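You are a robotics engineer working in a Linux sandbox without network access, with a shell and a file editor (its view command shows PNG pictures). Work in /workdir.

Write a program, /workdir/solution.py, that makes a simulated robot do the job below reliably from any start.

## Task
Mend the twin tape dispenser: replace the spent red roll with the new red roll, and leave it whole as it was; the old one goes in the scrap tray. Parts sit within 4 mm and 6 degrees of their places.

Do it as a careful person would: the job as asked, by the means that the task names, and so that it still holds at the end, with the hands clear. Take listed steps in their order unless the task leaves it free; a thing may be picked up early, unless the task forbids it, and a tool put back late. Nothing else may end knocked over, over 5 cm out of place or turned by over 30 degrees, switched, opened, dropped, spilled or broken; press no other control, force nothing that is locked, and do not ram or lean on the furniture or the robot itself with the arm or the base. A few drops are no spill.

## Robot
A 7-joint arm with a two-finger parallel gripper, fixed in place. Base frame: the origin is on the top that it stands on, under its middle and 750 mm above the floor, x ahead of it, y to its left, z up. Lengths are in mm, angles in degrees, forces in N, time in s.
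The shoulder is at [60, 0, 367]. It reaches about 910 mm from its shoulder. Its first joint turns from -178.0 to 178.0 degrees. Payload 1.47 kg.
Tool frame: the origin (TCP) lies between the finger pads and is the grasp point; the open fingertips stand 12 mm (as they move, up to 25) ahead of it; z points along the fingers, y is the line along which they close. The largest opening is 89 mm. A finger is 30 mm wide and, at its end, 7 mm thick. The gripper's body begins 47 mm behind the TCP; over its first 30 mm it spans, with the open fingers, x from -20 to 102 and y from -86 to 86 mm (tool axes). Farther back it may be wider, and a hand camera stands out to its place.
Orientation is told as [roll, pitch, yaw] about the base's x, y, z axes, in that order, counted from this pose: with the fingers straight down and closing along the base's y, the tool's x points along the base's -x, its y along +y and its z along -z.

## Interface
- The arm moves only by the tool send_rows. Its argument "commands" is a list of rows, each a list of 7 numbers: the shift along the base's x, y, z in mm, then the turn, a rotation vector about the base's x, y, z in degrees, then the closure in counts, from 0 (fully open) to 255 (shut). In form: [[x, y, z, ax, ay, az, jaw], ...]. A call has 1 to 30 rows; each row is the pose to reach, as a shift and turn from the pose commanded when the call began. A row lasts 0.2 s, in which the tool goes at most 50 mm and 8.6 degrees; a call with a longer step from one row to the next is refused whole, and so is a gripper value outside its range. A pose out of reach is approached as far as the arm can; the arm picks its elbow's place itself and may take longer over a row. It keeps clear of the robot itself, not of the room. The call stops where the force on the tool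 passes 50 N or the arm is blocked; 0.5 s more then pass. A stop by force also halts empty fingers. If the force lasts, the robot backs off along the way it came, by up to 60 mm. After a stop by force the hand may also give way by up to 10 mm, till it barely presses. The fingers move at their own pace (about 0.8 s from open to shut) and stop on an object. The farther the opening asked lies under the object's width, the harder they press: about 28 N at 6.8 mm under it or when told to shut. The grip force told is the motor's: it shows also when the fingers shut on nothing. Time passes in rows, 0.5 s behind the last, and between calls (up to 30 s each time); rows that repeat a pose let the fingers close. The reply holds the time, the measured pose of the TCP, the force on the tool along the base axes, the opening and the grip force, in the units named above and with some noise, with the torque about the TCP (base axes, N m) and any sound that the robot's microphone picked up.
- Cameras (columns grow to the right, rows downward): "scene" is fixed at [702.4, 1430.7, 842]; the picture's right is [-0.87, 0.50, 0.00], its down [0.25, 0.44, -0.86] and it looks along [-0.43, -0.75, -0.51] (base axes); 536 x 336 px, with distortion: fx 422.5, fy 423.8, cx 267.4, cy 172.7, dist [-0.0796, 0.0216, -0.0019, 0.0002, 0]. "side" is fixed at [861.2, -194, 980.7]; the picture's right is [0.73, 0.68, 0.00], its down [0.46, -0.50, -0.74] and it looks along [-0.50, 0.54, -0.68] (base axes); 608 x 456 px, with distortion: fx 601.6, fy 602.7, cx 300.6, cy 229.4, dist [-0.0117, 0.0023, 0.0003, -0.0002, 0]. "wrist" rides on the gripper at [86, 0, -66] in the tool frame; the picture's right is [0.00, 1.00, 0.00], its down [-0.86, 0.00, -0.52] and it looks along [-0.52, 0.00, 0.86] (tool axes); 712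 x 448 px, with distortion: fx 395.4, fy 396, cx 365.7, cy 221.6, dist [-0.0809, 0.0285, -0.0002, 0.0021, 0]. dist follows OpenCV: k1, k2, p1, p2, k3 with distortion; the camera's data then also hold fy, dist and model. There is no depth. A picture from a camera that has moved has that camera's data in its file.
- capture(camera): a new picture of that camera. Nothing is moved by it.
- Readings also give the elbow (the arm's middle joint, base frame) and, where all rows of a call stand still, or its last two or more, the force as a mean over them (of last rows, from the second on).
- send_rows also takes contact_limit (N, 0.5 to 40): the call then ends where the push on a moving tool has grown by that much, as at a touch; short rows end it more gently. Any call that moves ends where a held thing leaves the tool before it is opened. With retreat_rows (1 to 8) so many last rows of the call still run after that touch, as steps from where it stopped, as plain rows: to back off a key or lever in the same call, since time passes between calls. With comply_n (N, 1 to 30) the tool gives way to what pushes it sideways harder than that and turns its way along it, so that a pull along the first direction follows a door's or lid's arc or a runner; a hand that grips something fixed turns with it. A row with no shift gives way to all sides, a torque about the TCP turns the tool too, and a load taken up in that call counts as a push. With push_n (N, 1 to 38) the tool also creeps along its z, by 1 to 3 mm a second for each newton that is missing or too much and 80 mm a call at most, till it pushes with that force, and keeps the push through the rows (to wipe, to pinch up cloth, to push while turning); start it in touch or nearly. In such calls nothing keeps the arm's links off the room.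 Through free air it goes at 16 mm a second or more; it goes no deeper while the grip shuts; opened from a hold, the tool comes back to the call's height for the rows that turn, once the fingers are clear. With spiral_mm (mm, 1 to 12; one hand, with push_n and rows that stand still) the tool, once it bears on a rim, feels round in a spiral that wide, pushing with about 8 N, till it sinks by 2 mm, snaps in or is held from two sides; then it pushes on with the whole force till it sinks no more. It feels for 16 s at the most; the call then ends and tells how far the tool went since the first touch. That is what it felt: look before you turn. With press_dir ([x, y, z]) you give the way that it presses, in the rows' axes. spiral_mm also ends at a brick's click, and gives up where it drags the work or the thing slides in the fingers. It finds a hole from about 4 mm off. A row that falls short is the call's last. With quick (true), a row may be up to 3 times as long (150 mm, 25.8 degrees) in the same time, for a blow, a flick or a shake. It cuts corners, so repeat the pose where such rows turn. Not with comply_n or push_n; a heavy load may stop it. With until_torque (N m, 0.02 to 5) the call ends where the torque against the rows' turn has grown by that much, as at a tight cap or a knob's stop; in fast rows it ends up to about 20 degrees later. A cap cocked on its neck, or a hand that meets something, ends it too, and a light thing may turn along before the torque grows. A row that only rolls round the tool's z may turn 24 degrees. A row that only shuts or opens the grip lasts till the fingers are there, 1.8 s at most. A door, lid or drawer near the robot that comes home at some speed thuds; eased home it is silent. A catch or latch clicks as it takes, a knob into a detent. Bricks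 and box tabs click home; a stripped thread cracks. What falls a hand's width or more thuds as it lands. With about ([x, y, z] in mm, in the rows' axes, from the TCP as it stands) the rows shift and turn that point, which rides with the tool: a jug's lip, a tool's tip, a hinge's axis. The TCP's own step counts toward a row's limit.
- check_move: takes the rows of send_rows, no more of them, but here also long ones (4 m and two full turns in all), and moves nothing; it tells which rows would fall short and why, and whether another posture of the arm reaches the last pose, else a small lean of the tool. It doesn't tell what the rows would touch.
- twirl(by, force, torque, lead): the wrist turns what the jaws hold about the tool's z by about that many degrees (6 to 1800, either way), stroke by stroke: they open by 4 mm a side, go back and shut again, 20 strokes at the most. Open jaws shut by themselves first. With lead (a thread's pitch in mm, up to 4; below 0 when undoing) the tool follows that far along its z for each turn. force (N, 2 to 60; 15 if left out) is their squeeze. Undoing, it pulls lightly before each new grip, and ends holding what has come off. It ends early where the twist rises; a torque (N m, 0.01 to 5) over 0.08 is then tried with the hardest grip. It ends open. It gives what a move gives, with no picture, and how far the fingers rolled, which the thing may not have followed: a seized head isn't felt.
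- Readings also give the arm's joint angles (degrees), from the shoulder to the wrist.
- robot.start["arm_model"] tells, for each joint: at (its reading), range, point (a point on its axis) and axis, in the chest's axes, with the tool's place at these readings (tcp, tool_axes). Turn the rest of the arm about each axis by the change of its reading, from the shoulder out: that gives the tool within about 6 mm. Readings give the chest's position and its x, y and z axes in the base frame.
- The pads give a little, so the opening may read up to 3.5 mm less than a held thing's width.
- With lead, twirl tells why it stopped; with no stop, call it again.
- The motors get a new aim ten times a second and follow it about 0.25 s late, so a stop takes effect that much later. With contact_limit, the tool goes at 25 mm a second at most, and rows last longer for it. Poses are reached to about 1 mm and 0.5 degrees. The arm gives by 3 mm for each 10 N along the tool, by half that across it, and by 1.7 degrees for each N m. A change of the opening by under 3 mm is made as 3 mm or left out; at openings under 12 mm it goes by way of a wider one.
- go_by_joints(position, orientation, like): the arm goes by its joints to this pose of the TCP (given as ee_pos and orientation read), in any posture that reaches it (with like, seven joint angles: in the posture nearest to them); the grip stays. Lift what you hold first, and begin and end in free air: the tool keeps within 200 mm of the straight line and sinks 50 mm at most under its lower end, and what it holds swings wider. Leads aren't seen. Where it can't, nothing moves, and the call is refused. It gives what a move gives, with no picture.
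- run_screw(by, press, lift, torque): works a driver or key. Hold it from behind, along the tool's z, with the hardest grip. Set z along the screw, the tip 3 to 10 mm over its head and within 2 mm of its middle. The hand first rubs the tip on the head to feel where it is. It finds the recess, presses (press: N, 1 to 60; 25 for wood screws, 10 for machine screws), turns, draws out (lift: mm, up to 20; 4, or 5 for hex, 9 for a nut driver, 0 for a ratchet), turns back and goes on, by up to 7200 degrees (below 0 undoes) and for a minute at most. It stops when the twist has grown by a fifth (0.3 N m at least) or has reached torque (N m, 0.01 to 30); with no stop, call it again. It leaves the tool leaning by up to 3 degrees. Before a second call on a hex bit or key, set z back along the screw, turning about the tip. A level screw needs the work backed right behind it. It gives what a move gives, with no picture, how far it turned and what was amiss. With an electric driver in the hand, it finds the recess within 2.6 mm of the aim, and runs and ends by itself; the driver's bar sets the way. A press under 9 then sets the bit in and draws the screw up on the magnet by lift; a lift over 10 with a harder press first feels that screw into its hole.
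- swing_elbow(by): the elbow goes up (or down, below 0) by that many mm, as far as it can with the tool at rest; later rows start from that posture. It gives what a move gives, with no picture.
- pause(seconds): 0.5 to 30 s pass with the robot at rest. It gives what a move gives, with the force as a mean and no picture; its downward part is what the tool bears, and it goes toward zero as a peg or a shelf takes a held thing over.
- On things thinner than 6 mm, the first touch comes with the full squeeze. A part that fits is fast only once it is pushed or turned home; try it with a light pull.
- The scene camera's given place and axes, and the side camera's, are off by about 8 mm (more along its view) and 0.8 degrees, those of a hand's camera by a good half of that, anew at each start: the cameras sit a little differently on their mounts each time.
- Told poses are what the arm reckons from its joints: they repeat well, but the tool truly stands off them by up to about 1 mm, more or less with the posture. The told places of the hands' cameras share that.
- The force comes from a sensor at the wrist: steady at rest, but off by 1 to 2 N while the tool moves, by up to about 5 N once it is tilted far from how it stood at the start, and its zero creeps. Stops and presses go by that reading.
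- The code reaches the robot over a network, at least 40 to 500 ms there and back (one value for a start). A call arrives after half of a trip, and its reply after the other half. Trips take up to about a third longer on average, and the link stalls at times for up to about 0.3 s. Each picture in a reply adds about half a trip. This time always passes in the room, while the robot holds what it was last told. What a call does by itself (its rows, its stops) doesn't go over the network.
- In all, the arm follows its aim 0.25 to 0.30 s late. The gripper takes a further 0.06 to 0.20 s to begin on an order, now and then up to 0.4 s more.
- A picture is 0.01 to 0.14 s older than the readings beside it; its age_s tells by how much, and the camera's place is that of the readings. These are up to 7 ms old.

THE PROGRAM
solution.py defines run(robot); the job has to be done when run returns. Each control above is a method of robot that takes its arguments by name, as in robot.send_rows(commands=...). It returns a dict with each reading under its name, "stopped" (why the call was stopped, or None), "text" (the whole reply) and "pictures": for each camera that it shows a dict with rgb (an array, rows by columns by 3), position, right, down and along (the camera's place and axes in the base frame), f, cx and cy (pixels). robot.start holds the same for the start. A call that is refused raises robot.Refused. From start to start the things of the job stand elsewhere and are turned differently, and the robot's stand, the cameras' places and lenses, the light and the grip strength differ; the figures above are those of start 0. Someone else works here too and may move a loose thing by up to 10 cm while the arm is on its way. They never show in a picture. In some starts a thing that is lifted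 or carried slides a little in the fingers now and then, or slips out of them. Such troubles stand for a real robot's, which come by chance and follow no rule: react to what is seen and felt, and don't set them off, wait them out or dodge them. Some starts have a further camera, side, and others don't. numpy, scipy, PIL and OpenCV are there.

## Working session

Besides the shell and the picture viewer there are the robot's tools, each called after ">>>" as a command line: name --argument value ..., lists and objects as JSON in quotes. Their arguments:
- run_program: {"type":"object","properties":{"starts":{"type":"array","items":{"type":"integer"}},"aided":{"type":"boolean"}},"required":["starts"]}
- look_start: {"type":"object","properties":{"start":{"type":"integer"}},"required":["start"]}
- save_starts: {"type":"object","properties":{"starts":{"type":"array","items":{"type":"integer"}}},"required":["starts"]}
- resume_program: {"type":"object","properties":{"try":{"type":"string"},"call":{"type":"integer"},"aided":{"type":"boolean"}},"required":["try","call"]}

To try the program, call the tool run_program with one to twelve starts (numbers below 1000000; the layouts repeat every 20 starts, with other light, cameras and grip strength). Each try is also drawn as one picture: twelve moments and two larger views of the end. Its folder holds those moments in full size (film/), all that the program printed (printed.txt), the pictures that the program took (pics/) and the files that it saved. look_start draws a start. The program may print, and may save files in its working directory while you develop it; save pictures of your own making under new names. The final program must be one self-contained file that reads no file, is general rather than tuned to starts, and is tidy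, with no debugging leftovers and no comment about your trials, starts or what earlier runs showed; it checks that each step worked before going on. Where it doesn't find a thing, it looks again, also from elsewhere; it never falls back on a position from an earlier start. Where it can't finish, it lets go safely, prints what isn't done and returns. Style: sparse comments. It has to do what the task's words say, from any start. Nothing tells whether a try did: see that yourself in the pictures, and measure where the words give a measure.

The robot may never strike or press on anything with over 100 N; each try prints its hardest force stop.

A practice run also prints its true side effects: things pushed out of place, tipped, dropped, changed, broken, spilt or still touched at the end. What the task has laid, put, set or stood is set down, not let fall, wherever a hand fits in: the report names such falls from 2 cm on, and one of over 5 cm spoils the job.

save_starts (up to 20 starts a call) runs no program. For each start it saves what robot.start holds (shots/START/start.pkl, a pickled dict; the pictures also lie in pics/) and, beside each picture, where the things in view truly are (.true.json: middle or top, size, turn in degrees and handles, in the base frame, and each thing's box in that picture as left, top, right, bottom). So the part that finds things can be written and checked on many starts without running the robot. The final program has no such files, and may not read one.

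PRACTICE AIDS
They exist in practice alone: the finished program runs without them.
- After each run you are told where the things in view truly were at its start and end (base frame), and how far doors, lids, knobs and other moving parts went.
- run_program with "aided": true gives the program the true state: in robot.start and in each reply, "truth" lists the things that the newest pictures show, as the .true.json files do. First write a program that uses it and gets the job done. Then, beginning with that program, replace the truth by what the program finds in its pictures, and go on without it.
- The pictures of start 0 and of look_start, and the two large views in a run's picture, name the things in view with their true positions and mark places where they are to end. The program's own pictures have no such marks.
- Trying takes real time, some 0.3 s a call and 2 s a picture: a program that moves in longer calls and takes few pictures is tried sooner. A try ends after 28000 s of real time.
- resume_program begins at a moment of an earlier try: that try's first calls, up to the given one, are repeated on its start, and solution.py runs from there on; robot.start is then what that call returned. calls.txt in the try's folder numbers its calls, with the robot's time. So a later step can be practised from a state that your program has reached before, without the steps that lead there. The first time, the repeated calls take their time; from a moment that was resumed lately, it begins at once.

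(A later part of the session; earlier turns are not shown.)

```bash
cd /workdir && cat dev/src/c_vision.py; cat dev/debug.py; cat dev/replay.py; cat dev/sum.py
```

```text
# ---------------------------------------------------------------- vision

# Hue range and least saturation. Red takes in orange, because the rolls mirror the tray.
HUES = {RED: (-25, 31, 0.38), ORANGE: (13, 36, 0.42), YELLOW: (36, 62, 0.45),
        GREEN: (95, 175, 0.33), BLUE: (210, 250, 0.3)}


def white_of(rgb):
    """The colour of the brightest large surface, which is the desk."""
    pixels = cv2.blur(rgb, (5, 5))[::4, ::4].reshape(-1, 3).astype(float)
    level = pixels.min(axis=1)
    lo, hi = np.percentile(level, [80, 96])
    return np.median(pixels[(level >= lo) & (level <= hi)], axis=0)


class View:
    """A picture with its colour masks, its camera and the parts of the robot that block the view."""

    def __init__(self, picture, white=None, mount=None, blinds=()):
        own = white_of(picture["rgb"])
        white = own if white is None else white * own.min() / white.min()
        self.rgb = cv2.GaussianBlur((picture["rgb"] / white).astype(np.float32), (0, 0), 0.7)
        hue, saturation, value = cv2.split(cv2.cvtColor(self.rgb, cv2.COLOR_RGB2HSV))
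        hue = np.where(hue > 300, hue - 360, hue)
        self.masks = np.zeros((UNKNOWN + 1,) + hue.shape, np.uint8)
        for colour, (lo, hi, least) in HUES.items():
            self.masks[colour] = (hue >= lo) & (hue < hi) & (saturation > least) & (saturation * value > 0.06)
        mirrors_tray = (hue > 30) & (hue < 65) & (value < 0.26)
        self.masks[BLACK] = (value < 0.52) & (saturation * value < 0.085) | mirrors_tray
        self.masks[YELLOW] &= value > 0.22
        self.size = np.array(hue.shape[::-1])
        self.focal = np.array([picture["f"], picture.get("fy", picture["f"])])
        self.centre = np.array([picture["cx"], picture["cy"]])
        self.dist = np.array(picture.get("dist", np.zeros(5)), float)
        self.told = np.array(picture["position"]), np.array([picture[k] for k in ("right", "down", "along")]).T
        self.mount = np.zeros(6) if mount is None else mount
        self.blinds = list(blinds)

    def camera(self, mount=None):
        mount = self.mount if mount is None else mount
        origin, axes = self.told
        return origin + axes @ mount[:3], axes @ turn(mount[3:])

    def project(self, points, mount=None):
        origin, axes = self.camera(mount)
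        q = (np.atleast_2d(points) - origin) @ axes
        x, y = np.clip(q[:, :2] / np.maximum(q[:, 2:], 1e-3), -2, 2).T
        k1, k2, p1, p2, k3 = self.dist
        r = x * x + y * y
        g = 1 + r * (k1 + r * (k2 + r * k3))
        bent = np.c_[x * g + 2 * p1 * x * y + p2 * (r + 2 * x * x), y * g + 2 * p2 * x * y + p1 * (r + 2 * y * y)]
        return np.where(r[:, None] < 2.5, bent * self.focal + self.centre, -1e3)

    def rays(self, pixels):
        flat = cv2.undistortPoints(((pixels - self.centre) / self.focal).reshape(-1, 1, 2), np.eye(3), self.dist)
        return unit(np.c_[flat[:, 0], np.ones(len(flat))]) @ self.camera()[1].T

    def inside(self, pixels, margin=0):
        return ((pixels >= margin) & (pixels <= self.size - 1 - margin)).all(axis=-1)

    def has(self, colour, pixels):
        u, v = np.moveaxis(np.clip(np.rint(pixels), 0, self.size - 1).astype(int), -1, 0)
        return self.masks[colour, v, u].astype(np.float32)

    def contour(self, thing, others):
        """Visible points of a thing where its colour changes, with the colours behind and ahead."""
        origin = self.camera()[0]
        pieces = [outline(s, (origin - thing.p) @ thing.R) for s in thing.shape if s.sharp]
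        local, along = (np.vstack(part) for part in zip(*pieces))
        points = local @ thing.R.T + thing.p
        pixels = self.project(points)
        normal = unit(self.project(points + along @ thing.R.T * 0.2) - pixels) @ [[0, 1], [-1, 0]]
        scene = [thing] + list(others) + self.blinds
        side = {k: cast(scene, origin, self.rays(pixels + normal * k))[1] for k in (-3.5, -0.3, 0.3, 3.5)}
        seen = cast(scene, origin, unit(points - origin))[0] > np.linalg.norm(points - origin, axis=1) - 1
        keep = seen & self.inside(pixels, 6) & (side[-0.3] != side[0.3])
        keep &= (side[-3.5] == side[-0.3]) & (side[3.5] == side[0.3])
        keep &= (side[-0.3] != UNKNOWN) & (side[0.3] != UNKNOWN)
        return local[keep], pixels[keep], normal[keep], side[-0.3][keep], side[0.3][keep]

    def edges(self, thing, others, shift):
        """Match a thing's contour to the picture, after sliding it by up to shift pixels."""
        local, pixels, normal, behind, ahead = self.contour(thing, others)

        def contrast(at):
            n, a, b = normal[:, None], behind[:, None], ahead[:, None]
            return sum(self.has(a, at - n * k) - self.has(a, at + n * k)
                       + self.has(b, at + n * k) - self.has(b, at - n * k) for k in (1, 2, 3)) / 3

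        if len(local) == 0:
            return local, pixels, normal, 0
        if shift:
            offsets = np.mgrid[-shift:shift + 1:2, -shift:shift + 1:2].reshape(2, -1).T
            merit = np.minimum(contrast(pixels[:, None] + offsets), 1).mean(axis=0)
            pixels = pixels + offsets[np.argmax(merit - 0.05 * np.hypot(*offsets.T) / shift)]
        steps = np.arange(-6, 7)
        merit = contrast(pixels[:, None] + normal[:, None] * steps[:, None])
        best = np.argmax(merit - 0.02 * np.abs(steps), axis=1)
        found = merit[np.arange(len(best)), best] > 0.6
        pixels = pixels + normal * steps[best, None]
        steps = np.arange(-3.5, 3.6, 0.5)
        line = (pixels[:, None] + normal[:, None] * steps[:, None]).astype(np.float32)
        profile = cv2.remap(self.rgb, line, None, cv2.INTER_LINEAR, borderMode=cv2.BORDER_REPLICATE)
        slope = np.einsum("nsc,nc->ns", np.diff(profile, axis=1), profile[:, -1] - profile[:, 0])
        slope = np.maximum(slope - 0.3 * slope.max(axis=1, keepdims=True), 0) + 1e-12
        pixels = pixels + normal * (slope @ (steps[1:] - 0.25) / slope.sum(axis=1))[:, None]
        return local[found], pixels[found], normal[found], len(found)


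def fit(thing, views, others, play, shift=0, axes=None, calibrate=False):
    """Fit a thing's edges to pictures; gives the thing and the share of its edges that match.

    play holds how far it may shift along and turn about the axes. With calibrate, the mount that
    the views share is fitted too.
    """
    axes = np.eye(3) if axes is None else axes
    mount = views[0].mount
    scale = np.r_[play, [4, 4, 8, 0.5, 0.5, 0.5] if calibrate else []]
    x = np.r_[np.zeros(6), mount / scale[6:] if calibrate else []]

    def placed(x):
        step = x * scale
        return thing.moved(thing.p + axes @ step[:3], turn(axes @ step[3:6]) @ thing.R)

    def misses(x):
        t, m = placed(x), (x * scale)[6:] if calibrate else None
        return np.concatenate([((view.project(local @ t.R.T + t.p, m) - pixels) * normal).sum(axis=1)
                               for view, (local, pixels, normal, _) in zip(views, matches)])

    for k, softness in enumerate((3, 2, 1, 0.7, 0.7)):
        matches = [view.edges(placed(x), others, shift if k < 2 else 0) for view in views]
        for _ in range(3):
            weight = 0.35 / np.sqrt(1 + (misses(x) / softness) ** 2) if k or _ else 0.2
            x = least_squares(lambda x: np.r_[misses(x) * weight, x], x, method="lm", max_nfev=60).x
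        if calibrate:
            mount[:] = (x * scale)[6:]
    return placed(x), (np.abs(misses(x)) < 1.5).sum() / max(25, sum(m[3] for m in matches))


def coverage(thing, views, others, P, R):
    """For many poses of a thing: how many rays show its colours, and how many should but do not."""
    colours = np.array([s.colour for s in thing.shape] + [PLAIN])
    middle = P.mean(axis=0)
    grid = np.mgrid[-1:1:31j, -1:1:31j].reshape(2, -1).T
    grid = grid[np.hypot(*grid.T) <= 1]
    hits, misses = np.zeros(len(P)), np.zeros(len(P))
    for view in views:
        origin = view.camera()[0]
        sight = unit(middle - origin)
        radius = thing.radius + np.percentile(np.linalg.norm(np.cross(P - middle, sight), axis=1), 90)
        pixels = view.project(middle) + grid * 1.15 * radius * view.focal / np.linalg.norm(middle - origin)
        pixels = pixels[view.inside(pixels)]
        if len(pixels) == 0:
            continue
        rays = view.rays(pixels)
        limit, backdrop = cast(list(others) + view.blinds, origin, rays)
        o = np.einsum("ni,nij->jn", origin - P, R)[:, :, None].astype(np.float32)
        depth, index = pierce(thing.shape, o, (rays @ R).transpose(2, 0, 1).astype(np.float32))
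        for colour in set(colours) - {PLAIN}:
            drawn = (colours[index] == colour) & (depth < limit + 2) & (backdrop != UNKNOWN)
            seen = view.has(colour, pixels) > 0
            alike = (backdrop == colour) | (backdrop == ORANGE) & (colour == RED)
            hits += (drawn & seen & ~alike).sum(axis=1) * radius ** 2
            misses += (drawn & ~seen).sum(axis=1) * radius ** 2
    return hits, misses


def likeness(thing, views, others):
    """The share of a thing's expected area that shows its colours."""
    hits, misses = coverage(thing, views, others, thing.p[None], thing.R[None])
    return hits[0] / max(hits[0] + misses[0], 20 * thing.radius ** 2)


def match(thing, views, others, play, shift=0, axes=None):
    """Fit a thing; gives it and a merit from 0 to 1 that takes in both its edges and its area."""
    found, share = fit(thing, views, others, play, shift, axes)
    return found, share * likeness(found, views, others)


def search(thing, views, others, places, turns, spread):
    """The pose that covers the thing's colours best, bred from the given places and turns."""
    random = np.random.default_rng(0)
    P, R = np.repeat(places, len(turns), axis=0), np.tile(turns, (len(places), 1, 1))
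    for scale in np.geomspace(1, 0.12, 8):
        hits, misses = coverage(thing, views, others, P, R)
        best = np.argsort(misses - hits)[:10]
        noise = random.normal(size=(200, 6)) * spread * scale
        noise[::20] = 0
        P = np.repeat(P[best], 200 // len(best), axis=0) + noise[:, :3]
        R = turn(noise[:, 3:]) @ np.repeat(R[best], 200 // len(best), axis=0)
    return thing.moved(P[0], R[0])


def patches(thing, view, others):
    """Rays to the patches of a thing's colour that nothing known accounts for."""
    colour = thing.shape[0].colour
    mask = view.masks[colour] > (view.masks[ORANGE] if colour == RED else 0)
    pixels = np.argwhere(mask[::2, ::2])[:, ::-1] * 2.0
    if len(pixels) == 0:
        return []
    origin = view.camera()[0]
    known = cast(list(others) + view.blinds, origin, view.rays(pixels))[1]
    loose = np.zeros(mask[::2, ::2].shape, np.uint8)
    loose[mask[::2, ::2]] = (known != colour) & (known != UNKNOWN)
    loose = cv2.morphologyEx(loose, cv2.MORPH_OPEN, np.ones((2, 2), np.uint8))
    _, _, stats, middles = cv2.connectedComponentsWithStats(loose)
    found = []
    for area, ray in zip(stats[1:, cv2.CC_STAT_AREA], view.rays(middles * 2)[1:]):
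        if ray[2] < -0.3:
            reach = (origin[2] - 20) / -ray[2]
            if 0.15 < area * (2 * reach / view.focal[0] / thing.radius) ** 2 < 6:
                found.append(ray)
    return found


def survey(views):
    """Rough place and yaw of the dispenser, from its blue body and the yellow tray beside it."""
    grid = np.mgrid[-300:900:10, -800:900:10].transpose(1, 2, 0)

    def spots(colour, z, width):
        best = np.zeros(grid.shape[:2], np.float32)
        for view in views:
            pixels = view.project(np.insert(grid, 2, z, axis=2).reshape(-1, 3)).reshape(grid.shape)
            mask = view.has(colour, pixels) * view.inside(pixels)
            near, far = (cv2.blur(mask, (k * width, k * width)) for k in (1, 3))
            best = np.maximum(best, cv2.GaussianBlur(near - 1.5 * far, (0, 0), 1.5))
        return best

    blue, yellow = spots(BLUE, 40, 15), spots(YELLOW, 24, 11)
    best = 0.0, None, None
    for yaw in range(0, 360, 3):
        step = np.rint(turn(UP * yaw) @ TRAY_PLACE / 10).astype(int)
        pair = blue * np.roll(yellow, -step[:2], axis=(0, 1))
        i, j = np.unravel_index(pair.argmax(), pair.shape)
        if pair[i, j] > best[0]:
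            best = pair[i, j], np.r_[grid[i, j], 0.0], yaw
    return best




# ==== dev wrapper
import pickle as _pk, time as _time, zlib as _zl, traceback as _tb
_OUT = open('out.txt', 'w') if not globals().get('REPLAY') else None
def log(*a):
    if _OUT: print(*a, file=_OUT, flush=True)
    elif globals().get('VERBOSE'): print(*a)
np.set_printoptions(precision=1, suppress=True, linewidth=200)
_C = 'free_spool fit_spool seat_roll scrap_spent_roll refit_hood'
_H = 'park_clip free_spool fit_spool seat_roll refit_clip scrap_spent_roll'
FAULTS = {164: (3, 20, (0, 0, 30), _C), 165: (3, 20, (-10, 25, 0), _C), 166: (3, 20, (10, -25, 0), _C), 167: (3, 20, (25, 10, 0), _C), 168: (2, 40, (12, 0, 0), _C),
          169: (1, 40, None, _H), 170: (2, 20, None, _H)}
class _Rec:
    def __init__(s, robot):
        s.r = robot; s.start = robot.start; s.Refused = robot.Refused; s.n = 0; s.t = 0; s.truth = {}; s.takes = 0
        import os, re; where = globals().get('REPLAY_DIR') or os.getcwd(); m = re.search(r'start(\d+)', where); log('cwd', where)
        s.fault = FAULTS.get(int(m.group(1))) if m else None
        s.skip = s.fault[3].split() if s.fault and len(s.fault) > 3 else []
        s.f = open('rec.pkl', 'wb') if _OUT else None; s.keep('start', {}, robot.start)
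    def keep(s, name, kw, r):
        if s.f:
            d = dict(r); d['pictures'] = {c: {**{k: v for k, v in p.items() if k != 'rgb'}, 'crc': _zl.crc32(np.ascontiguousarray(p['rgb']).tobytes())} for c, p in (r.get('pictures') or {}).items()} if name in ('start', 'capture') else {}
            _pk.dump((name, kw, d), s.f); s.f.flush()
        s.t = r.get('time_s', s.t)
        if name in ('start', 'capture'):
            T = {}
            for t in r.get('truth') or []:
                if 'centre' in t: T.setdefault(t['name'], []).append(t)
            s.truth = T
        ex = [l[:130] for l in r['text'].split('\n') if l.startswith(('heard', 'out of', 'stopped')) and 'changed by as much' not in l]
        if ex: log('      ', s.n, s.t, ex, r.get('ft_force'))
    def __getattr__(s, name):
        def call(**kw):
            s.n += 1
            try: r = getattr(s.r, name)(**kw)
            except s.Refused as e:
                if s.f: _pk.dump((name, kw, str(e)), s.f)
                raise
            s.keep(name, kw, r)
            if name == 'send_rows' and s.fault and JOB.held and s.takes == s.fault[0] and r['ee_pos'][2] - s.take_z > s.fault[1]:
                spin = s.fault[2] if len(s.fault) > 2 else None
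                s.fault = None; log('!! INJECTED DROP', s.n, JOB.held.name, r['ee_pos'][2] - s.take_z)
                if spin: s.send_rows(commands=[[0, 0, 0, *map(float, JOB.dispenser.R @ spin * k / 6), 255] for k in range(1, 7)])
                s.send_rows(commands=[[0] * 6 + [int(255 * (1 - (r['grip_width'] + 5) / FULL_OPENING))]])
                r = s.send_rows(commands=[[0] * 6 + [255]])
            return r
        return call
_NAMES = {'dispenser': ('twin tape dispenser', 37), 'hood': ('dust hood', -27.3), 'clip': ('spool clip', 0), 'spent roll': ('spent red roll', 0), 'new roll': ('red roll', 0), 'spool': ('ribbed spool', 0), 'tray': ('scrap tray', 24)}
def _err(job, t):
    if t is None or t.p is None: return ''
    n, dz = _NAMES[t.name]; c = t.at(0, 0, dz); T = job.robot.truth.get(n)
    s = '%s at %s rise %.0f' % (t.name, (t.p - job.dispenser.p) @ job.dispenser.R, elevation(t.axis))
    if T:
        k = min(T, key=lambda k: np.linalg.norm(c - k['centre'])); s += ' err %s tilt %s' % ((c - k['centre']) @ job.dispenser.R, k['tilt'])
    return s
def _wrap(cls, name, after):
    f = getattr(cls, name)
    def g(s, *a, **k):
        r = f(s, *a, **k); m = after(s, r, *a)
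        if m: log('  ', s.robot.n, s.robot.t, name, m)
        return r
    g.__name__ = name; setattr(cls, name, g)
_wrap(Bench, 'spot', lambda s, r, t, v: '%s %.2f/%d %s' % (bool(r), r, len(v), _err(s, t)))
_wrap(Bench, 'check_dispenser', lambda s, r, v: '%s %s %s' % (r, _err(s, s.dispenser)[-35:], _Q[-1:]))
_wrap(Bench, 'calibrate', lambda s, r: '%s %s %s' % (s.mount, _err(s, s.dispenser), _Q[-1:]))
_wrap(Bench, 'measure_tray', lambda s, r: '%s %s' % (_err(s, s.tray), _Q[-1:]))
_wrap(Bench, 'check_hold', lambda s, r, *a: (s.others(), '%s %s %s' % (s.in_hand.p, _err(s, s.held), _Q[-3:]))[1])
_wrap(Bench, 'choose', lambda s, r, t, g: 'az %.0f lean %.0f then %s' % (wrap(bearing(r.R[:, 1]) + 90 - s.yaw), elevation(r.R[:, 0]), None if r.then is None else np.array(r.then) if np.ndim(r.then) < 2 else (round(wrap(bearing(r.then[:, 1]) + 90 - s.yaw)), round(elevation(r.then[:, 0])), r.width)) if r else 'False')
_wrap(Bench, 'drag_clear', lambda s, r, t: 'False')
_wrap(Job, 'find_spool', lambda s, r: 'spot True %s %s' % (_err(s, s.spool), _Q[-2:]))
_wrap(Bench, 'take', lambda s, r, t, g: '%s %s w %s %s' % (s.in_hand.p, _err(s, t), s.arm.width, _Q[-1:]))
_wrap(Arm, 'feel', lambda s, r, p, *a: '%s short %s f %s' % (r, s.pos - p, s.force) if r else '')
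_wrap(Arm, 'press', lambda s, r, *a: (JOB.others(), '%s %s' % (r, _err(JOB, JOB.held).split(' err')[0]))[1])
_wrap(Arm, 'shut_on', lambda s, r, w: r and (setattr(s.robot, 'takes', s.robot.takes + 1), setattr(s.robot, 'take_z', s.pos[2])) and '')
_Q = []; _fit = fit
def fit(*a, **k):
    r = _fit(*a, **k); _Q.append(round(float(r[1]), 2)); return r
_attempt = attempt
def attempt(job, step):
    global JOB; JOB = job
    if step.__name__ in job.robot.skip: return None
    log(step.__name__.upper(), job.robot.n, job.robot.t)
    def logged():
        try: step()
        except (Trouble, job.robot.Refused) as e:
            log('!! TROUBLE', job.robot.n, job.robot.t, e, [f.name for f in _tb.extract_tb(e.__traceback__) if f.name not in ('g', 'logged')]); raise
    logged.__name__ = step.__name__
    return _attempt(job, logged)
_run = run
def run(robot):
    t0 = _time.process_time(); _run(_Rec(robot)); log('cpu', _time.process_time() - t0)
"""replay: R = play('027_start106', upto=None, src=None) -> globals dict of the program; stops at call `upto` or where calls diverge."""
import pickle, zlib, glob, os, sys, numpy as np, io, contextlib
from PIL import Image
class Stop(BaseException): pass
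class Refused(Exception): pass
def folder(run):
    for base in ('dev/data', 'runs'):
        g = sorted(glob.glob('/workdir/%s/%s*' % (base, run)))
        if g: return g[0]
def stream(run):
    f = open(folder(run) + '/rec.pkl', 'rb'); S = []
    while True:
        try: S.append(pickle.load(f))
        except EOFError: return S
def pics(run):
    D = {}
    for p in sorted(glob.glob(folder(run) + '/pics/*.png')):
        D[zlib.crc32(np.ascontiguousarray(np.array(Image.open(p).convert('RGB'))).tobytes())] = p
    return D
class Robot:
    Refused = Refused
    def __init__(s, run, upto=None, strict=True):
        s.S, s.D, s.i, s.upto, s.strict = stream(run), pics(run), 0, upto, strict
        s.start = s.fill(s.S[0][2])
    def fill(s, d):
        d = dict(d); d['pictures'] = {c: {**p, 'rgb': np.array(Image.open(s.D[p['crc']]).convert('RGB')), 'file': s.D[p['crc']]} for c, p in d['pictures'].items()}
        return d
    def __getattr__(s, name):
        def call(**kw):
            s.i += 1
            if s.i >= len(s.S) or s.upto is not None and s.i > s.upto: raise Stop('end %d' % s.i)
            n, k, d = s.S[s.i]
            if n != name: raise Stop('diverged at %d: %s vs recorded %s' % (s.i, name, n))
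            if isinstance(d, str): raise Refused(d)
            return s.fill(d)
        return call
def play(run, upto=None, src=None, verbose=False, patch=None):
    G = {'REPLAY': True, 'VERBOSE': verbose, '__name__': 'sol', 'REPLAY_DIR': folder(run)}
    src = src or folder(run) + '/solution.py'
    exec(compile(open(src).read(), src, 'exec'), G)
    if patch: patch(G)
    try:
        with contextlib.redirect_stdout(sys.stdout if verbose else io.StringIO()): G['run'](Robot(run, upto))
    except Stop as e:
        G['STOP'] = e; print('stop:', e)
        tb = e.__traceback__; G['FRAMES'] = F = {}
        while tb: F[tb.tb_frame.f_code.co_name] = tb.tb_frame.f_locals; tb = tb.tb_next
    return G
def calls(run, a, b):
    for i, (n, k, d) in enumerate(stream(run)):
        if a <= i <= b:
            if isinstance(d, str): print(i, n, 'REFUSED', d[:200]); continue
            c = k.get('commands'); arg = '%d rows -> %s %s' % (len(c), np.round(c[-1], 1), {x: y for x, y in k.items() if x != 'commands'}) if c else {x: (np.round(y).tolist() if isinstance(y, list) else y) for x, y in k.items()}
            print(i, n, arg, '|', d.get('time_s'), d.get('ee_pos'), d.get('ft_force'), d.get('grip_width'), (d.get('stopped') or '')[:60], [l[:200] for l in d['text'].split('\n') if l.startswith(('heard', 'out of'))] or '')
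if __name__ == '__main__':
    np.set_printoptions(precision=1, suppress=True, linewidth=200)
    calls(sys.argv[1], int(sys.argv[2]), int(sys.argv[3]))
"""sum.py RUNPREFIX [err] : anomalies in out.txt"""
import sys, glob, re, numpy as np
lim = float(sys.argv[2]) if len(sys.argv) > 2 else 2.6
for f in sorted(glob.glob('/workdir/runs/%s*/out.txt' % sys.argv[1])):
    print('==', f.split('/')[-2]); step = ''; feels = 0; prev = None
    for l in open(f):
        l = l.rstrip(); show = False
        if re.match(r'[A-Z_]+ \d', l): step = l.split()[0]; continue
        m = re.search(r'err \[([^\]]*)\]', l)
        if m and np.abs(np.array(m.group(1).split(), float)).max() > (lim if step != 'SURVEY_BENCH' else 8): show = True
        if '!!' in l or 'False' in l or 'stopped' in l or 'out of' in l: show = True
        if ' feel ' in l and prev and ' feel ' in prev: show = True
        if 'spot True' in l and ' clip ' not in l and ' hood ' not in l:
            t = re.search(r'rise (-?\d+) .*tilt (\d+)', l)
            if t:
                a, b = 90 - abs(int(t.group(1))), int(t.group(2)); b = min(b, 180 - b)
                if abs(a - b) > 6 or 8 < b < 82: show = True
        h = re.search(r'(take|check_hold) \[([^\]]*)\]', l)
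        if h:
            v = np.array(h.group(2).split(), float)
            if h.group(1) == 'take': v0 = v
            elif np.linalg.norm(v - v0) > 3: show = True; l += ' SLID %s' % (v - v0).round(1)
        if show: print(' ', step[:9].lower(), re.sub(r'\s+', ' ', l)[:210])
        prev = l
```

```bash
cd /workdir && python3 dev/sum.py 040 | head -120; cat dev/show.py | head -80; ls runs/040_start165 runs/040_start165/pics | head -40
```

```text
== 040_start164
  survey_be  22 27.8 spot False 0.00/1
  survey_be  24 31.2 spot True 0.92/1 new roll at [-41.1 119.9 9.6] rise 90 err [-0.8 2.4 -8.4] tilt 19
  survey_be  28 34.7 spot True 0.88/2 new roll at [-40.4 117.7 17.3] rise 72 err [-0.1 0.2 -0.7] tilt 19
  refit_cli !! INJECTED DROP 85 clip 29.6
  refit_cli !! TROUBLE 88 132.1 the part slipped out of the fingers ['refit_clip', 'shift', 'move', 'read', 'halt']
  refit_cli  96 147.8 choose False
== 040_start165
  survey_be  22 27.7 spot False 0.00/1
  refit_cli !! INJECTED DROP 85 clip 29.9
  refit_cli !! TROUBLE 88 125.6 the part slipped out of the fingers ['refit_clip', 'shift', 'move', 'read', 'halt']
  refit_cli  100 141.5 choose False
  refit_cli  100 141.5 choose False
  refit_cli  106 153.7 drag_clear False
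  refit_cli !! TROUBLE 106 153.7 there is no room to take the clip ['refit_clip', 'stand_clip', 'take']
  refit_cli  111 158.1 choose False
  refit_cli  111 158.1 choose False
  refit_cli  117 170.3 drag_clear False
  refit_cli !! TROUBLE 117 170.3 there is no room to take the clip ['refit_clip', 'stand_clip', 'take']
  refit_cli  122 174.6 choose False
  refit_cli  122 174.6 choose False
  refit_cli  127 184.9 ['out of reach, approached as far as the arm can: row 10 (row 10: the arm is stretched; short by 4.0 mm and 0.0 degrees)'] [-0.4, -0.4, 3.2]
  refit_cli !! TROUBLE 127 184.9 a pose is out of reach ['refit_clip', 'stand_clip', 'take', 'drag_clear', 'shift', 'move', 'halt']
  refit_cli  132 189.4 choose False
  refit_cli  132 189.4 choose False
  refit_cli  138 199.7 drag_clear False
  refit_cli !! TROUBLE 138 199.7 there is no room to take the clip ['refit_clip', 'stand_clip', 'take']
  refit_cli  143 204.2 choose False
  refit_cli  143 204.2 choose False
  refit_cli  149 215.3 drag_clear False
  refit_cli !! TROUBLE 149 215.3 there is no room to take the clip ['refit_clip', 'stand_clip', 'take']
== 040_start166
  park_clip  61 86.3 check_hold [-4.6 -0. 41.5] clip at [303.1 -59.5 54. ] rise 0 err [ 1.5 0.6 -6. ] tilt 90 [0.19, 0.4, 0.4] SLID [-2.7 -0. 5.8]
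  refit_cli !! INJECTED DROP 81 clip 30.000000000000007
  refit_cli !! TROUBLE 84 124.0 the part slipped out of the fingers ['refit_clip', 'shift', 'move', 'read', 'halt']
== 040_start167
  survey_be  23 34.5 spot False 0.00/1
  survey_be  25 38.5 spot True 0.92/1 new roll at [-149.6 -64.1 9.6] rise 90 err [ -5.5 -4.1 -10.4] tilt 0
  refit_cli !! INJECTED DROP 87 clip 29.900000000000006
  refit_cli !! TROUBLE 90 155.4 the part slipped out of the fingers ['refit_clip', 'shift', 'move', 'read', 'halt']
  refit_cli  101 173.2 choose False
  refit_cli  101 173.2 choose False
  refit_cli  105 183.7 drag_clear False
  refit_cli !! TROUBLE 105 183.7 there is no room to take the clip ['refit_clip', 'stand_clip', 'take']
  refit_cli  114 196.0 choose False
  refit_cli  114 196.0 choose False
  refit_cli  119 207.6 ['out of reach, approached as far as the arm can: row 7 (row 7: the arm is stretched; short by 4.0 mm and 0.0 degrees)'] [-0.5, -0.4, 3.5]
  refit_cli !! TROUBLE 119 207.6 a pose is out of reach ['refit_clip', 'stand_clip', 'take', 'drag_clear', 'shift', 'move', 'halt']
  refit_cli  124 214.4 choose False
  refit_cli  124 214.4 choose False
  refit_cli  130 226.9 drag_clear False
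  refit_cli !! TROUBLE 130 226.9 there is no room to take the clip ['refit_clip', 'stand_clip', 'take']
  refit_cli  135 233.3 choose False
  refit_cli  135 233.3 choose False
  refit_cli  141 244.5 drag_clear False
  refit_cli !! TROUBLE 141 244.5 there is no room to take the clip ['refit_clip', 'stand_clip', 'take']
  refit_cli  146 250.1 choose False
  refit_cli  146 250.1 choose False
  refit_cli  152 261.4 drag_clear False
  refit_cli !! TROUBLE 152 261.4 there is no room to take the clip ['refit_clip', 'stand_clip', 'take']
== 040_start168
  survey_be  22 31.0 spot True 0.94/1 new roll at [-97.3 125.6 9.6] rise 90 err [-0.2 3.2 -7.4] tilt 16
  survey_be  26 35.7 spot True 0.90/2 new roll at [-97.3 121.8 16.3] rise 74 err [-0.2 -0.6 -0.7] tilt 16
  park_clip !! INJECTED DROP 58 clip 54.400000000000006
  park_clip !! TROUBLE 61 88.5 the part slipped out of the fingers ['park_clip', 'park', 'lower_onto', 'travel', 'move', 'read', 'halt']
  park_clip  67 95.4 spot False 0.00/2 clip at [-31. 20. 74.] rise 78 err [-62.2 0.2 0. ] tilt 0
  park_clip  75 116.4 choose False
  park_clip  83 134.6 drag_clear False
  park_clip !! TROUBLE 83 134.6 there is no room to take the clip ['park_clip', 'stand_clip', 'take']
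  park_clip  84 136.0 ["out of reach, approached as far as the arm can: row 3 (row 3: the arm would meet the robot's body; short by 4.0 mm and 0.0 degrees"] [0.0, 0.3, -0.3]
  park_clip  85 137.0 ["out of reach, approached as far as the arm can: row 1 (row 1: the arm can't take that pose from this posture; short by 10.0 mm and"] [-0.2, 0.3, -0.2]
  park_clip  86 138.0 ["out of reach, approached as far as the arm can: row 1 (row 1: the arm can't take that pose from this posture; short by 10.0 mm and"] [-0.2, 0.3, -0.2]
  park_clip  87 139.0 ["out of reach, approached as far as the arm can: row 1 (row 1: the arm can't take that pose from this posture; short by 10.0 mm and"] [-0.1, 0.3, -0.2]
  recover  88 139.9 ["out of reach, approached as far as the arm can: row 1 (row 1: the arm can't take that pose from this posture; short by 10.0 mm and"] [-0.1, 0.3, -0.1]
  recover !! TROUBLE 88 139.9 a pose is out of reach ['recover', 'shift', 'move', 'halt']
  recover  89 140.9 ["out of reach, approached as far as the arm can: row 1 (row 1: the arm can't take that pose from this posture; short by 10.0 mm and"] [-0.1, 0.4, -0.2]
  recover  90 141.9 ["out of reach, approached as far as the arm can: row 1 (row 1: the arm can't take that pose from this posture; short by 10.0 mm and"] [-0.2, 0.2, -0.2]
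  recover  91 143.0 ["out of reach, approached as far as the arm can: row 1 (row 1: the arm can't take that pose from this posture; short by 10.0 mm and"] [-0.2, 0.3, -0.3]
  recover  92 144.0 ["out of reach, approached as far as the arm can: row 1 (row 1: the arm can't take that pose from this posture; short by 10.0 mm and"] [-0.1, 0.4, 0.0]
  recover  93 145.0 ["out of reach, approached as far as the arm can: row 1 (row 1: the arm can't take that pose from this posture; short by 10.0 mm and"] [-0.3, 0.3, -0.4]
== 040_start169
  survey_be  23 36.6 spot False 0.00/1
  park_hood !! INJECTED DROP 42 hood 65.50000000000001
  park_hood !! TROUBLE 44 70.6 the part slipped out of the fingers ['park_hood', 'shift', 'move', 'read', 'halt']
  park_hood  50 80.0 spot False 0.00/2 hood at [ -0. 20.7 104.3] rise 90 err [ -6.1 -2. -13. ] tilt 10
  park_hood  54 88.1 spot True 0.65/4 hood at [354.1 188. 72.3] rise 90 err [348. 165.2 -45. ] tilt 10
  park_hood !! TROUBLE 54 88.1 there is no room to look ['park_hood', 'unseat', 'find', 'inspect', 'views_of']
  park_hood !! TROUBLE 54 88.1 there is no room to look ['park_hood', 'unseat', 'find', 'inspect', 'views_of']
  park_hood !! TROUBLE 54 88.1 there is no room to look ['park_hood', 'unseat', 'find', 'inspect', 'views_of']
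  park_hood !! TROUBLE 54 88.1 there is no room to look ['park_hood', 'unseat', 'find', 'inspect', 'views_of']
  park_hood !! TROUBLE 54 88.1 there is no room to look ['park_hood', 'unseat', 'find', 'inspect', 'views_of']
== 040_start170
  survey_be  23 29.1 spot True 0.95/1 new roll at [-63.9 123. 9.6] rise -90 err [ 0.5 5.1 -8.4] tilt 19
  survey_be  27 33.6 spot True 0.89/2 new roll at [-65.4 117.6 17.2] rise -72 err [-1. -0.3 -0.8] tilt 19
  refit_hoo !! INJECTED DROP 65 hood 39.0
  refit_hoo !! TROUBLE 67 90.8 the part slipped out of the fingers ['refit_hood', 'insert', '<genexpr>', '<lambda>', 'hover_over', 'travel', 'move', 'read', 'halt']
  refit_hoo  92 128.7 feel True short [-0.1 -0.5 7.1] f [-0.1 -0.4 0.2]
  refit_hoo  95 132.5 feel True short [-0.3 0.5 4.7] f [0.2 1.1 0.7]
== 040_start179
  survey_be  22 29.7 spot True 0.90/1 new roll at [-108.3 116.6 19.5] rise 90 err [-0.5 2. 0.5] tilt 21
  survey_be  26 34.8 spot True 0.93/2 new roll at [-107.6 115.1 18.4] rise 69 err [ 0.2 0.4 -0.6] tilt 21
  park_clip  63 94.5 check_hold [-3.6 -0. 40.4] clip at [303.1 -59.7 56.1] rise 0 err [ 3.9 2. -2.9] tilt 90 [0.28, 0.38, 0.29] SLID [-1.2 0. 4.7]
  fit_spool  117 190.0 spot True 0.93/2 new roll at [-106.9 115.6 18.6] rise 69 err [ 0.4 0.4 -0.4] tilt 21
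  fit_spool  128 206.5 check_hold [ 1.7 -0.1 16.1] new roll at [-33.2 22.6 117.9] rise 69 err [ 2.8 -0. 1.9] tilt 20 [0.65, 0.61, 0.64]
  refit_hoo  280 458.9 feel True short [-0.2 -0.3 2.9] f [ 0.2 -1.3 1. ]
"""show.py run calls... : montage of captures with the model's contours drawn (state at that call)"""
import sys, cv2; sys.path.insert(0, '/workdir/dev')
from replay import *
def overlay(G, view, things, scale=1.0, gamma=0.8, rgb=None):
    img = np.clip(view.rgb, 0, 1.0) ** gamma * 255; img = cv2.resize(img.astype(np.uint8), None, fx=scale, fy=scale, interpolation=cv2.INTER_CUBIC)
    for t in things:
        if t.p is None: continue
        try: px = view.contour(t, [o for o in things if o is not t and o.p is not None])[1]
        except Exception as e: continue
        for u, v in (px + 0.5) * scale - 0.5: cv2.circle(img, (int(round(u)), int(round(v))), 0 if scale < 1.5 else 1, (0, 255, 255), -1)
    return img
def collect(run, wanted, src=None):
    out = {}
    def patch(G):
        look = G['Bench'].look
        def f(s):
            v = look(s)
            if s.robot.n in wanted: out[s.robot.n] = (v, [t.moved(t.p) for t in s.others()])
            return v
        G['Bench'].look = f
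    G = play(run, max(wanted) , src, patch=patch)
    return G, out
def sheet(imgs, cols, path='/tmp/m.png'):
    h, w = max(i.shape[0] for i in imgs), max(i.shape[1] for i in imgs); rows = -(-len(imgs) // cols)
    M = np.zeros((rows * h, cols * w, 3), np.uint8)
    for k, i in enumerate(imgs): M[k // cols * h:k // cols * h + i.shape[0], k % cols * w:k % cols * w + i.shape[1]] = i
    Image.fromarray(M).save(path)
if __name__ == '__main__':
    run, cols, scale = sys.argv[1], int(sys.argv[2]), float(sys.argv[3]); wanted = [int(a) for a in sys.argv[4:]]
    G, out = collect(run, wanted); imgs = []
    for n in wanted:
        if n in out:
            i = overlay(G, *out[n], scale); cv2.putText(i, str(n), (5, 20), 0, 0.6, (255, 0, 255), 2); imgs.append(i)
        else: print('no capture at', n)
    sheet(imgs, cols)
runs/040_start165:
calls.txt
film
film.png
out.txt
pics
printed.txt
rec.pkl
solution.py

runs/040_start165/pics:
000_scene.json
000_scene.png
000_side.json
000_side.png
000_wrist.json
000_wrist.png
002_scene.json
002_scene.png
003_wrist.json
003_wrist.png
004_side.json
004_side.png
008_wrist.json
008_wrist.png
012_wrist.json
012_wrist.png
014_wrist.json
014_wrist.png
017_wrist.json
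017_wrist.png
019_wrist.json
019_wrist.png
021_wrist.json
021_wrist.png
024_wrist.json
024_wrist.png
026_wrist.json
026_wrist.png
029_wrist.json
```

```bash
cd /workdir && for r in 040_start165 040_start167 040_start168 040_start169; do cp -r runs/$r dev/data/ ; done; df -h . | tail -1; grep -l "slipped" runs/*/printed.txt | while read f; do d=$(dirname $f); inj=$(grep -c INJECTED $d/out.txt 2>/dev/null); echo "$d inj=$inj: $(grep slipped $f | tr '\n' ';' | cut -c1-150)"; done; ls runs | wc -l
```

```text
/dev/vda        252G  4.6G   77G   6% /
runs/032_start123 inj=0: free_spool: the part slipped out of the fingers;
runs/036_start133 inj=0: seat_roll: the part slipped out of the fingers;
runs/037_start150 inj=0: free_spool: the part slipped out of the fingers;
runs/038_start157 inj=1: park_clip: the part slipped out of the fingers;
runs/039_start156 inj=1: park_hood: the part slipped out of the fingers;
runs/039_start158 inj=1: free_spool: the part slipped out of the fingers;
runs/039_start160 inj=1: fit_spool: the part slipped out of the fingers;
runs/039_start161 inj=1: seat_roll: the part slipped out of the fingers;
runs/039_start162 inj=1: seat_roll: the part slipped out of the fingers;
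runs/039_start163 inj=1: refit_clip: the part slipped out of the fingers;
runs/040_start164 inj=1: refit_clip: the part slipped out of the fingers;
runs/040_start165 inj=1: refit_clip: the part slipped out of the fingers;
runs/040_start166 inj=1: refit_clip: the part slipped out of the fingers;
runs/040_start167 inj=1: refit_clip: the part slipped out of the fingers;
runs/040_start168 inj=1: park_clip: the part slipped out of the fingers;
runs/040_start169 inj=1: park_hood: the part slipped out of the fingers;
runs/040_start170 inj=1: refit_hood: the part slipped out of the fingers;
88
```

```bash
cd /workdir; for d in runs/0[23]*; do [ -f $d/out.txt ] && echo "$(basename $d) $(grep -c . $d/printed.txt) $(grep -v '^The new' $d/printed.txt | head -2 | tr '\n' ';' | cut -c1-130)"; done
```

```text
023_start101 1 DONE;
023_start103 3 SLIP face over [ 0.8  0.1 41.9] [-1.  -0.9 48.1] 90 18.7;SLIP hood2 over [-0.1 -0.7 45.7] [-0.7 -0.7 49.9] 1 9.9;
023_start104 1 DONE;
023_start106 1 DONE;
023_start108 1 FAILED grip 19.1 spool near;
023_start112 1 DONE;
023_start113 1 FAILED reach new near;
023_start114 1 FAILED press hood2 low;
023_start115 2    NUDGED [132. 435.  18.] [ 76. 436.  10.];FAILED grip 20.8 spool near;
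023_start16 1 FAILED reach new near;
024_start0 3 SLIP clip low [-1.2 -0.4 35.8] [-7.  -0.7 39.1] 90 18.0;   NUDGED [240. 200.  20.] [176. 220.  20.];
024_start103 1 DONE;
024_start108 3    NUDGED [263. 123.  17.] [286. 180.  10.];   NUDGED [286. 180.  10.] [293. 197.  10.];
024_start113 2    NUDGED [215. 168.  16.] [215. 106.  10.];FAILED reach new near;
024_start115 1 DONE;
024_start16 1 FAILED reach new near;
025_start106 27 ribbed spool 0 0 True -31.6 [-0.3 -0.3 -0.1] ;ribbed spool 1.5 0 True -32.4 [-0.2 -0.1  0. ] ;
026_start114 19 [229. 410. 113.];dust hood 0 0 True -33.9 [-0.4 -0.1  0.4] ;
027_start106 7 survey_bench: there is no free way for the hand;survey_bench: there is no free way for the hand;
028_start106 8 free_spool: the spent roll has moved;seat_roll: it found no way there; nothing moved;
031_start106 7 refit_clip: there is no room to take the clip;refit_clip: there is no room to take the clip;
032_start106 7 refit_hood: the hood does not go in;refit_hood: the hood does not go in;
032_start120 1 
032_start123 10 free_spool: the part slipped out of the fingers;free_spool: the fingers met something before the spent roll;
034_start106 3 free_spool: the fingers met something before the spent roll;free_spool: the fingers met something before the spent roll;
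034_start123 7 free_spool: the fingers met something before the spent roll;free_spool: the fingers met something before the spent roll;
034_start128 7 free_spool: the fingers met something before the spent roll;free_spool: the fingers met something before the spent roll;
034_start133 7 free_spool: the fingers met something before the spent roll;free_spool: the fingers met something before the spent roll;
036_start123 1 
036_start128 2 seat_roll: a pose is out of reach;
036_start133 2 seat_roll: the part slipped out of the fingers;
036_start135 1 
037_start141 2 refit_hood: the hood does not go in;
037_start142 4 free_spool: the spent roll does not come off the spool;fit_spool: the spool does not go in;
037_start144 1 
037_start145 1 
037_start147 7 fit_spool: the spool does not go in;fit_spool: there is no room to take the spool;
037_start149 1 
037_start150 5 free_spool: the part slipped out of the fingers;free_spool: stopped in row 1: the held thing left the tool; the commanded pose is 
037_start151 1 
037_start152 1 
037_start154 1 
038_start157 2 park_clip: the part slipped out of the fingers;
039_start156 4 park_hood: the part slipped out of the fingers;refit_hood: the hood does not go in;
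039_start158 2 free_spool: the part slipped out of the fingers;
039_start159 7 fit_spool: the fingers missed the new roll;fit_spool: the fingers missed the new roll;
039_start160 2 fit_spool: the part slipped out of the fingers;
039_start161 2 seat_roll: the part slipped out of the fingers;
039_start162 2 seat_roll: the part slipped out of the fingers;
039_start163 7 refit_clip: the part slipped out of the fingers;refit_clip: there is no room to take the clip;
```

```bash
cd /workdir && python3 dev/replay.py 040_start169 38 55 | cut -c1-220; python3 dev/show.py 040_start169 2 1 48 50 52 54
```

```text
38 send_rows 1 rows -> [  0.   0.   0.   0.   0.   0. 255.] {} | 61.8 [178.9, 359.8, 122.8] [0.4, 1.4, -0.1] 9.9  
39 send_rows 1 rows -> [  0.    0.    1.7   0.    0.    0.  255. ] {} | 63.0 [178.9, 359.8, 122.8] [0.9, 2.8, -4.8] 9.9  
40 send_rows 1 rows -> [  0.    0.    1.7   0.    0.    0.  255. ] {} | 64.2 [178.8, 359.6, 122.8] [1.3, 3.7, -7.5] 9.9  
41 send_rows 1 rows -> [  0.    0.    1.7   0.    0.    0.  255. ] {} | 65.4 [178.9, 359.2, 127.9] [-0.1, -0.7, 0.2] 9.9  ['heard: pop']
42 send_rows 6 rows -> [  0.   0.  60.   0.   0.   0. 255.] {} | 67.6 [179.2, 359.1, 188.3] [0.0, -0.2, -1.1] 9.9  
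43 send_rows 1 rows -> [  0   0   0   0   0   0 212] {} | 69.0 [179.3, 359.2, 188.1] [-0.1, -0.1, -0.6] 15.2  
44 send_rows 1 rows -> [  0   0   0   0   0   0 255] {} | 70.6 [179.3, 359.2, 188.1] [-0.1, -0.3, -0.6] 0.0  
45 send_rows 1 rows -> [  0.   0.   0.   0.   0.   0. 169.] {} | 72.4 [179.3, 359.2, 188.0] [0.2, -0.1, -0.5] 30.0  
46 pause {'seconds': 1.5} | 74.9 [179.3, 359.2, 188.0] [-0.1, -0.2, -0.5] 30.0  
47 go_by_joints {'position': [144.0, 375.0, 219.0], 'orientation': [0.0, 0.0, -90.0], 'like': [77.0, -7.0, 0.0, 144.0, 0.0, 43.0, -13.0]} | 77.8 [144.4, 375.2, 219.5] [0.3, -0.2, -0.2] 30.0  
48 capture {'camera': 'wrist'} | None None None None  
49 go_by_joints {'position': [214.0, 375.0, 219.0], 'orientation': [0.0, 0.0, -90.0], 'like': [68.0, -3.0, 0.0, 140.0, 0.0, 43.0, -22.0]} | 80.0 [214.8, 374.6, 219.5] [0.5, 0.0, -0.6] 30.0  
50 capture {'camera': 'wrist'} | None None None None  
51 go_by_joints {'position': [194.0, 395.0, 219.0], 'orientation': [0.0, 0.0, 180.0], 'like': [71.0, -1.0, 0.0, 137.0, 0.0, 44.0, 71.0]} | 85.9 [194.3, 395.1, 219.2] [0.1, -0.1, -0.3] 30.0  
52 capture {'camera': 'wrist'} | None None None None  
53 go_by_joints {'position': [194.0, 325.0, 219.0], 'orientation': [0.0, 0.0, 180.0], 'like': [68.0, -13.0, 0.0, 150.0, 0.0, 43.0, 68.0]} | 88.1 [194.0, 324.5, 219.4] [-0.1, -0.3, -0.3] 30.0  
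54 capture {'camera': 'wrist'} | None None None None  
```

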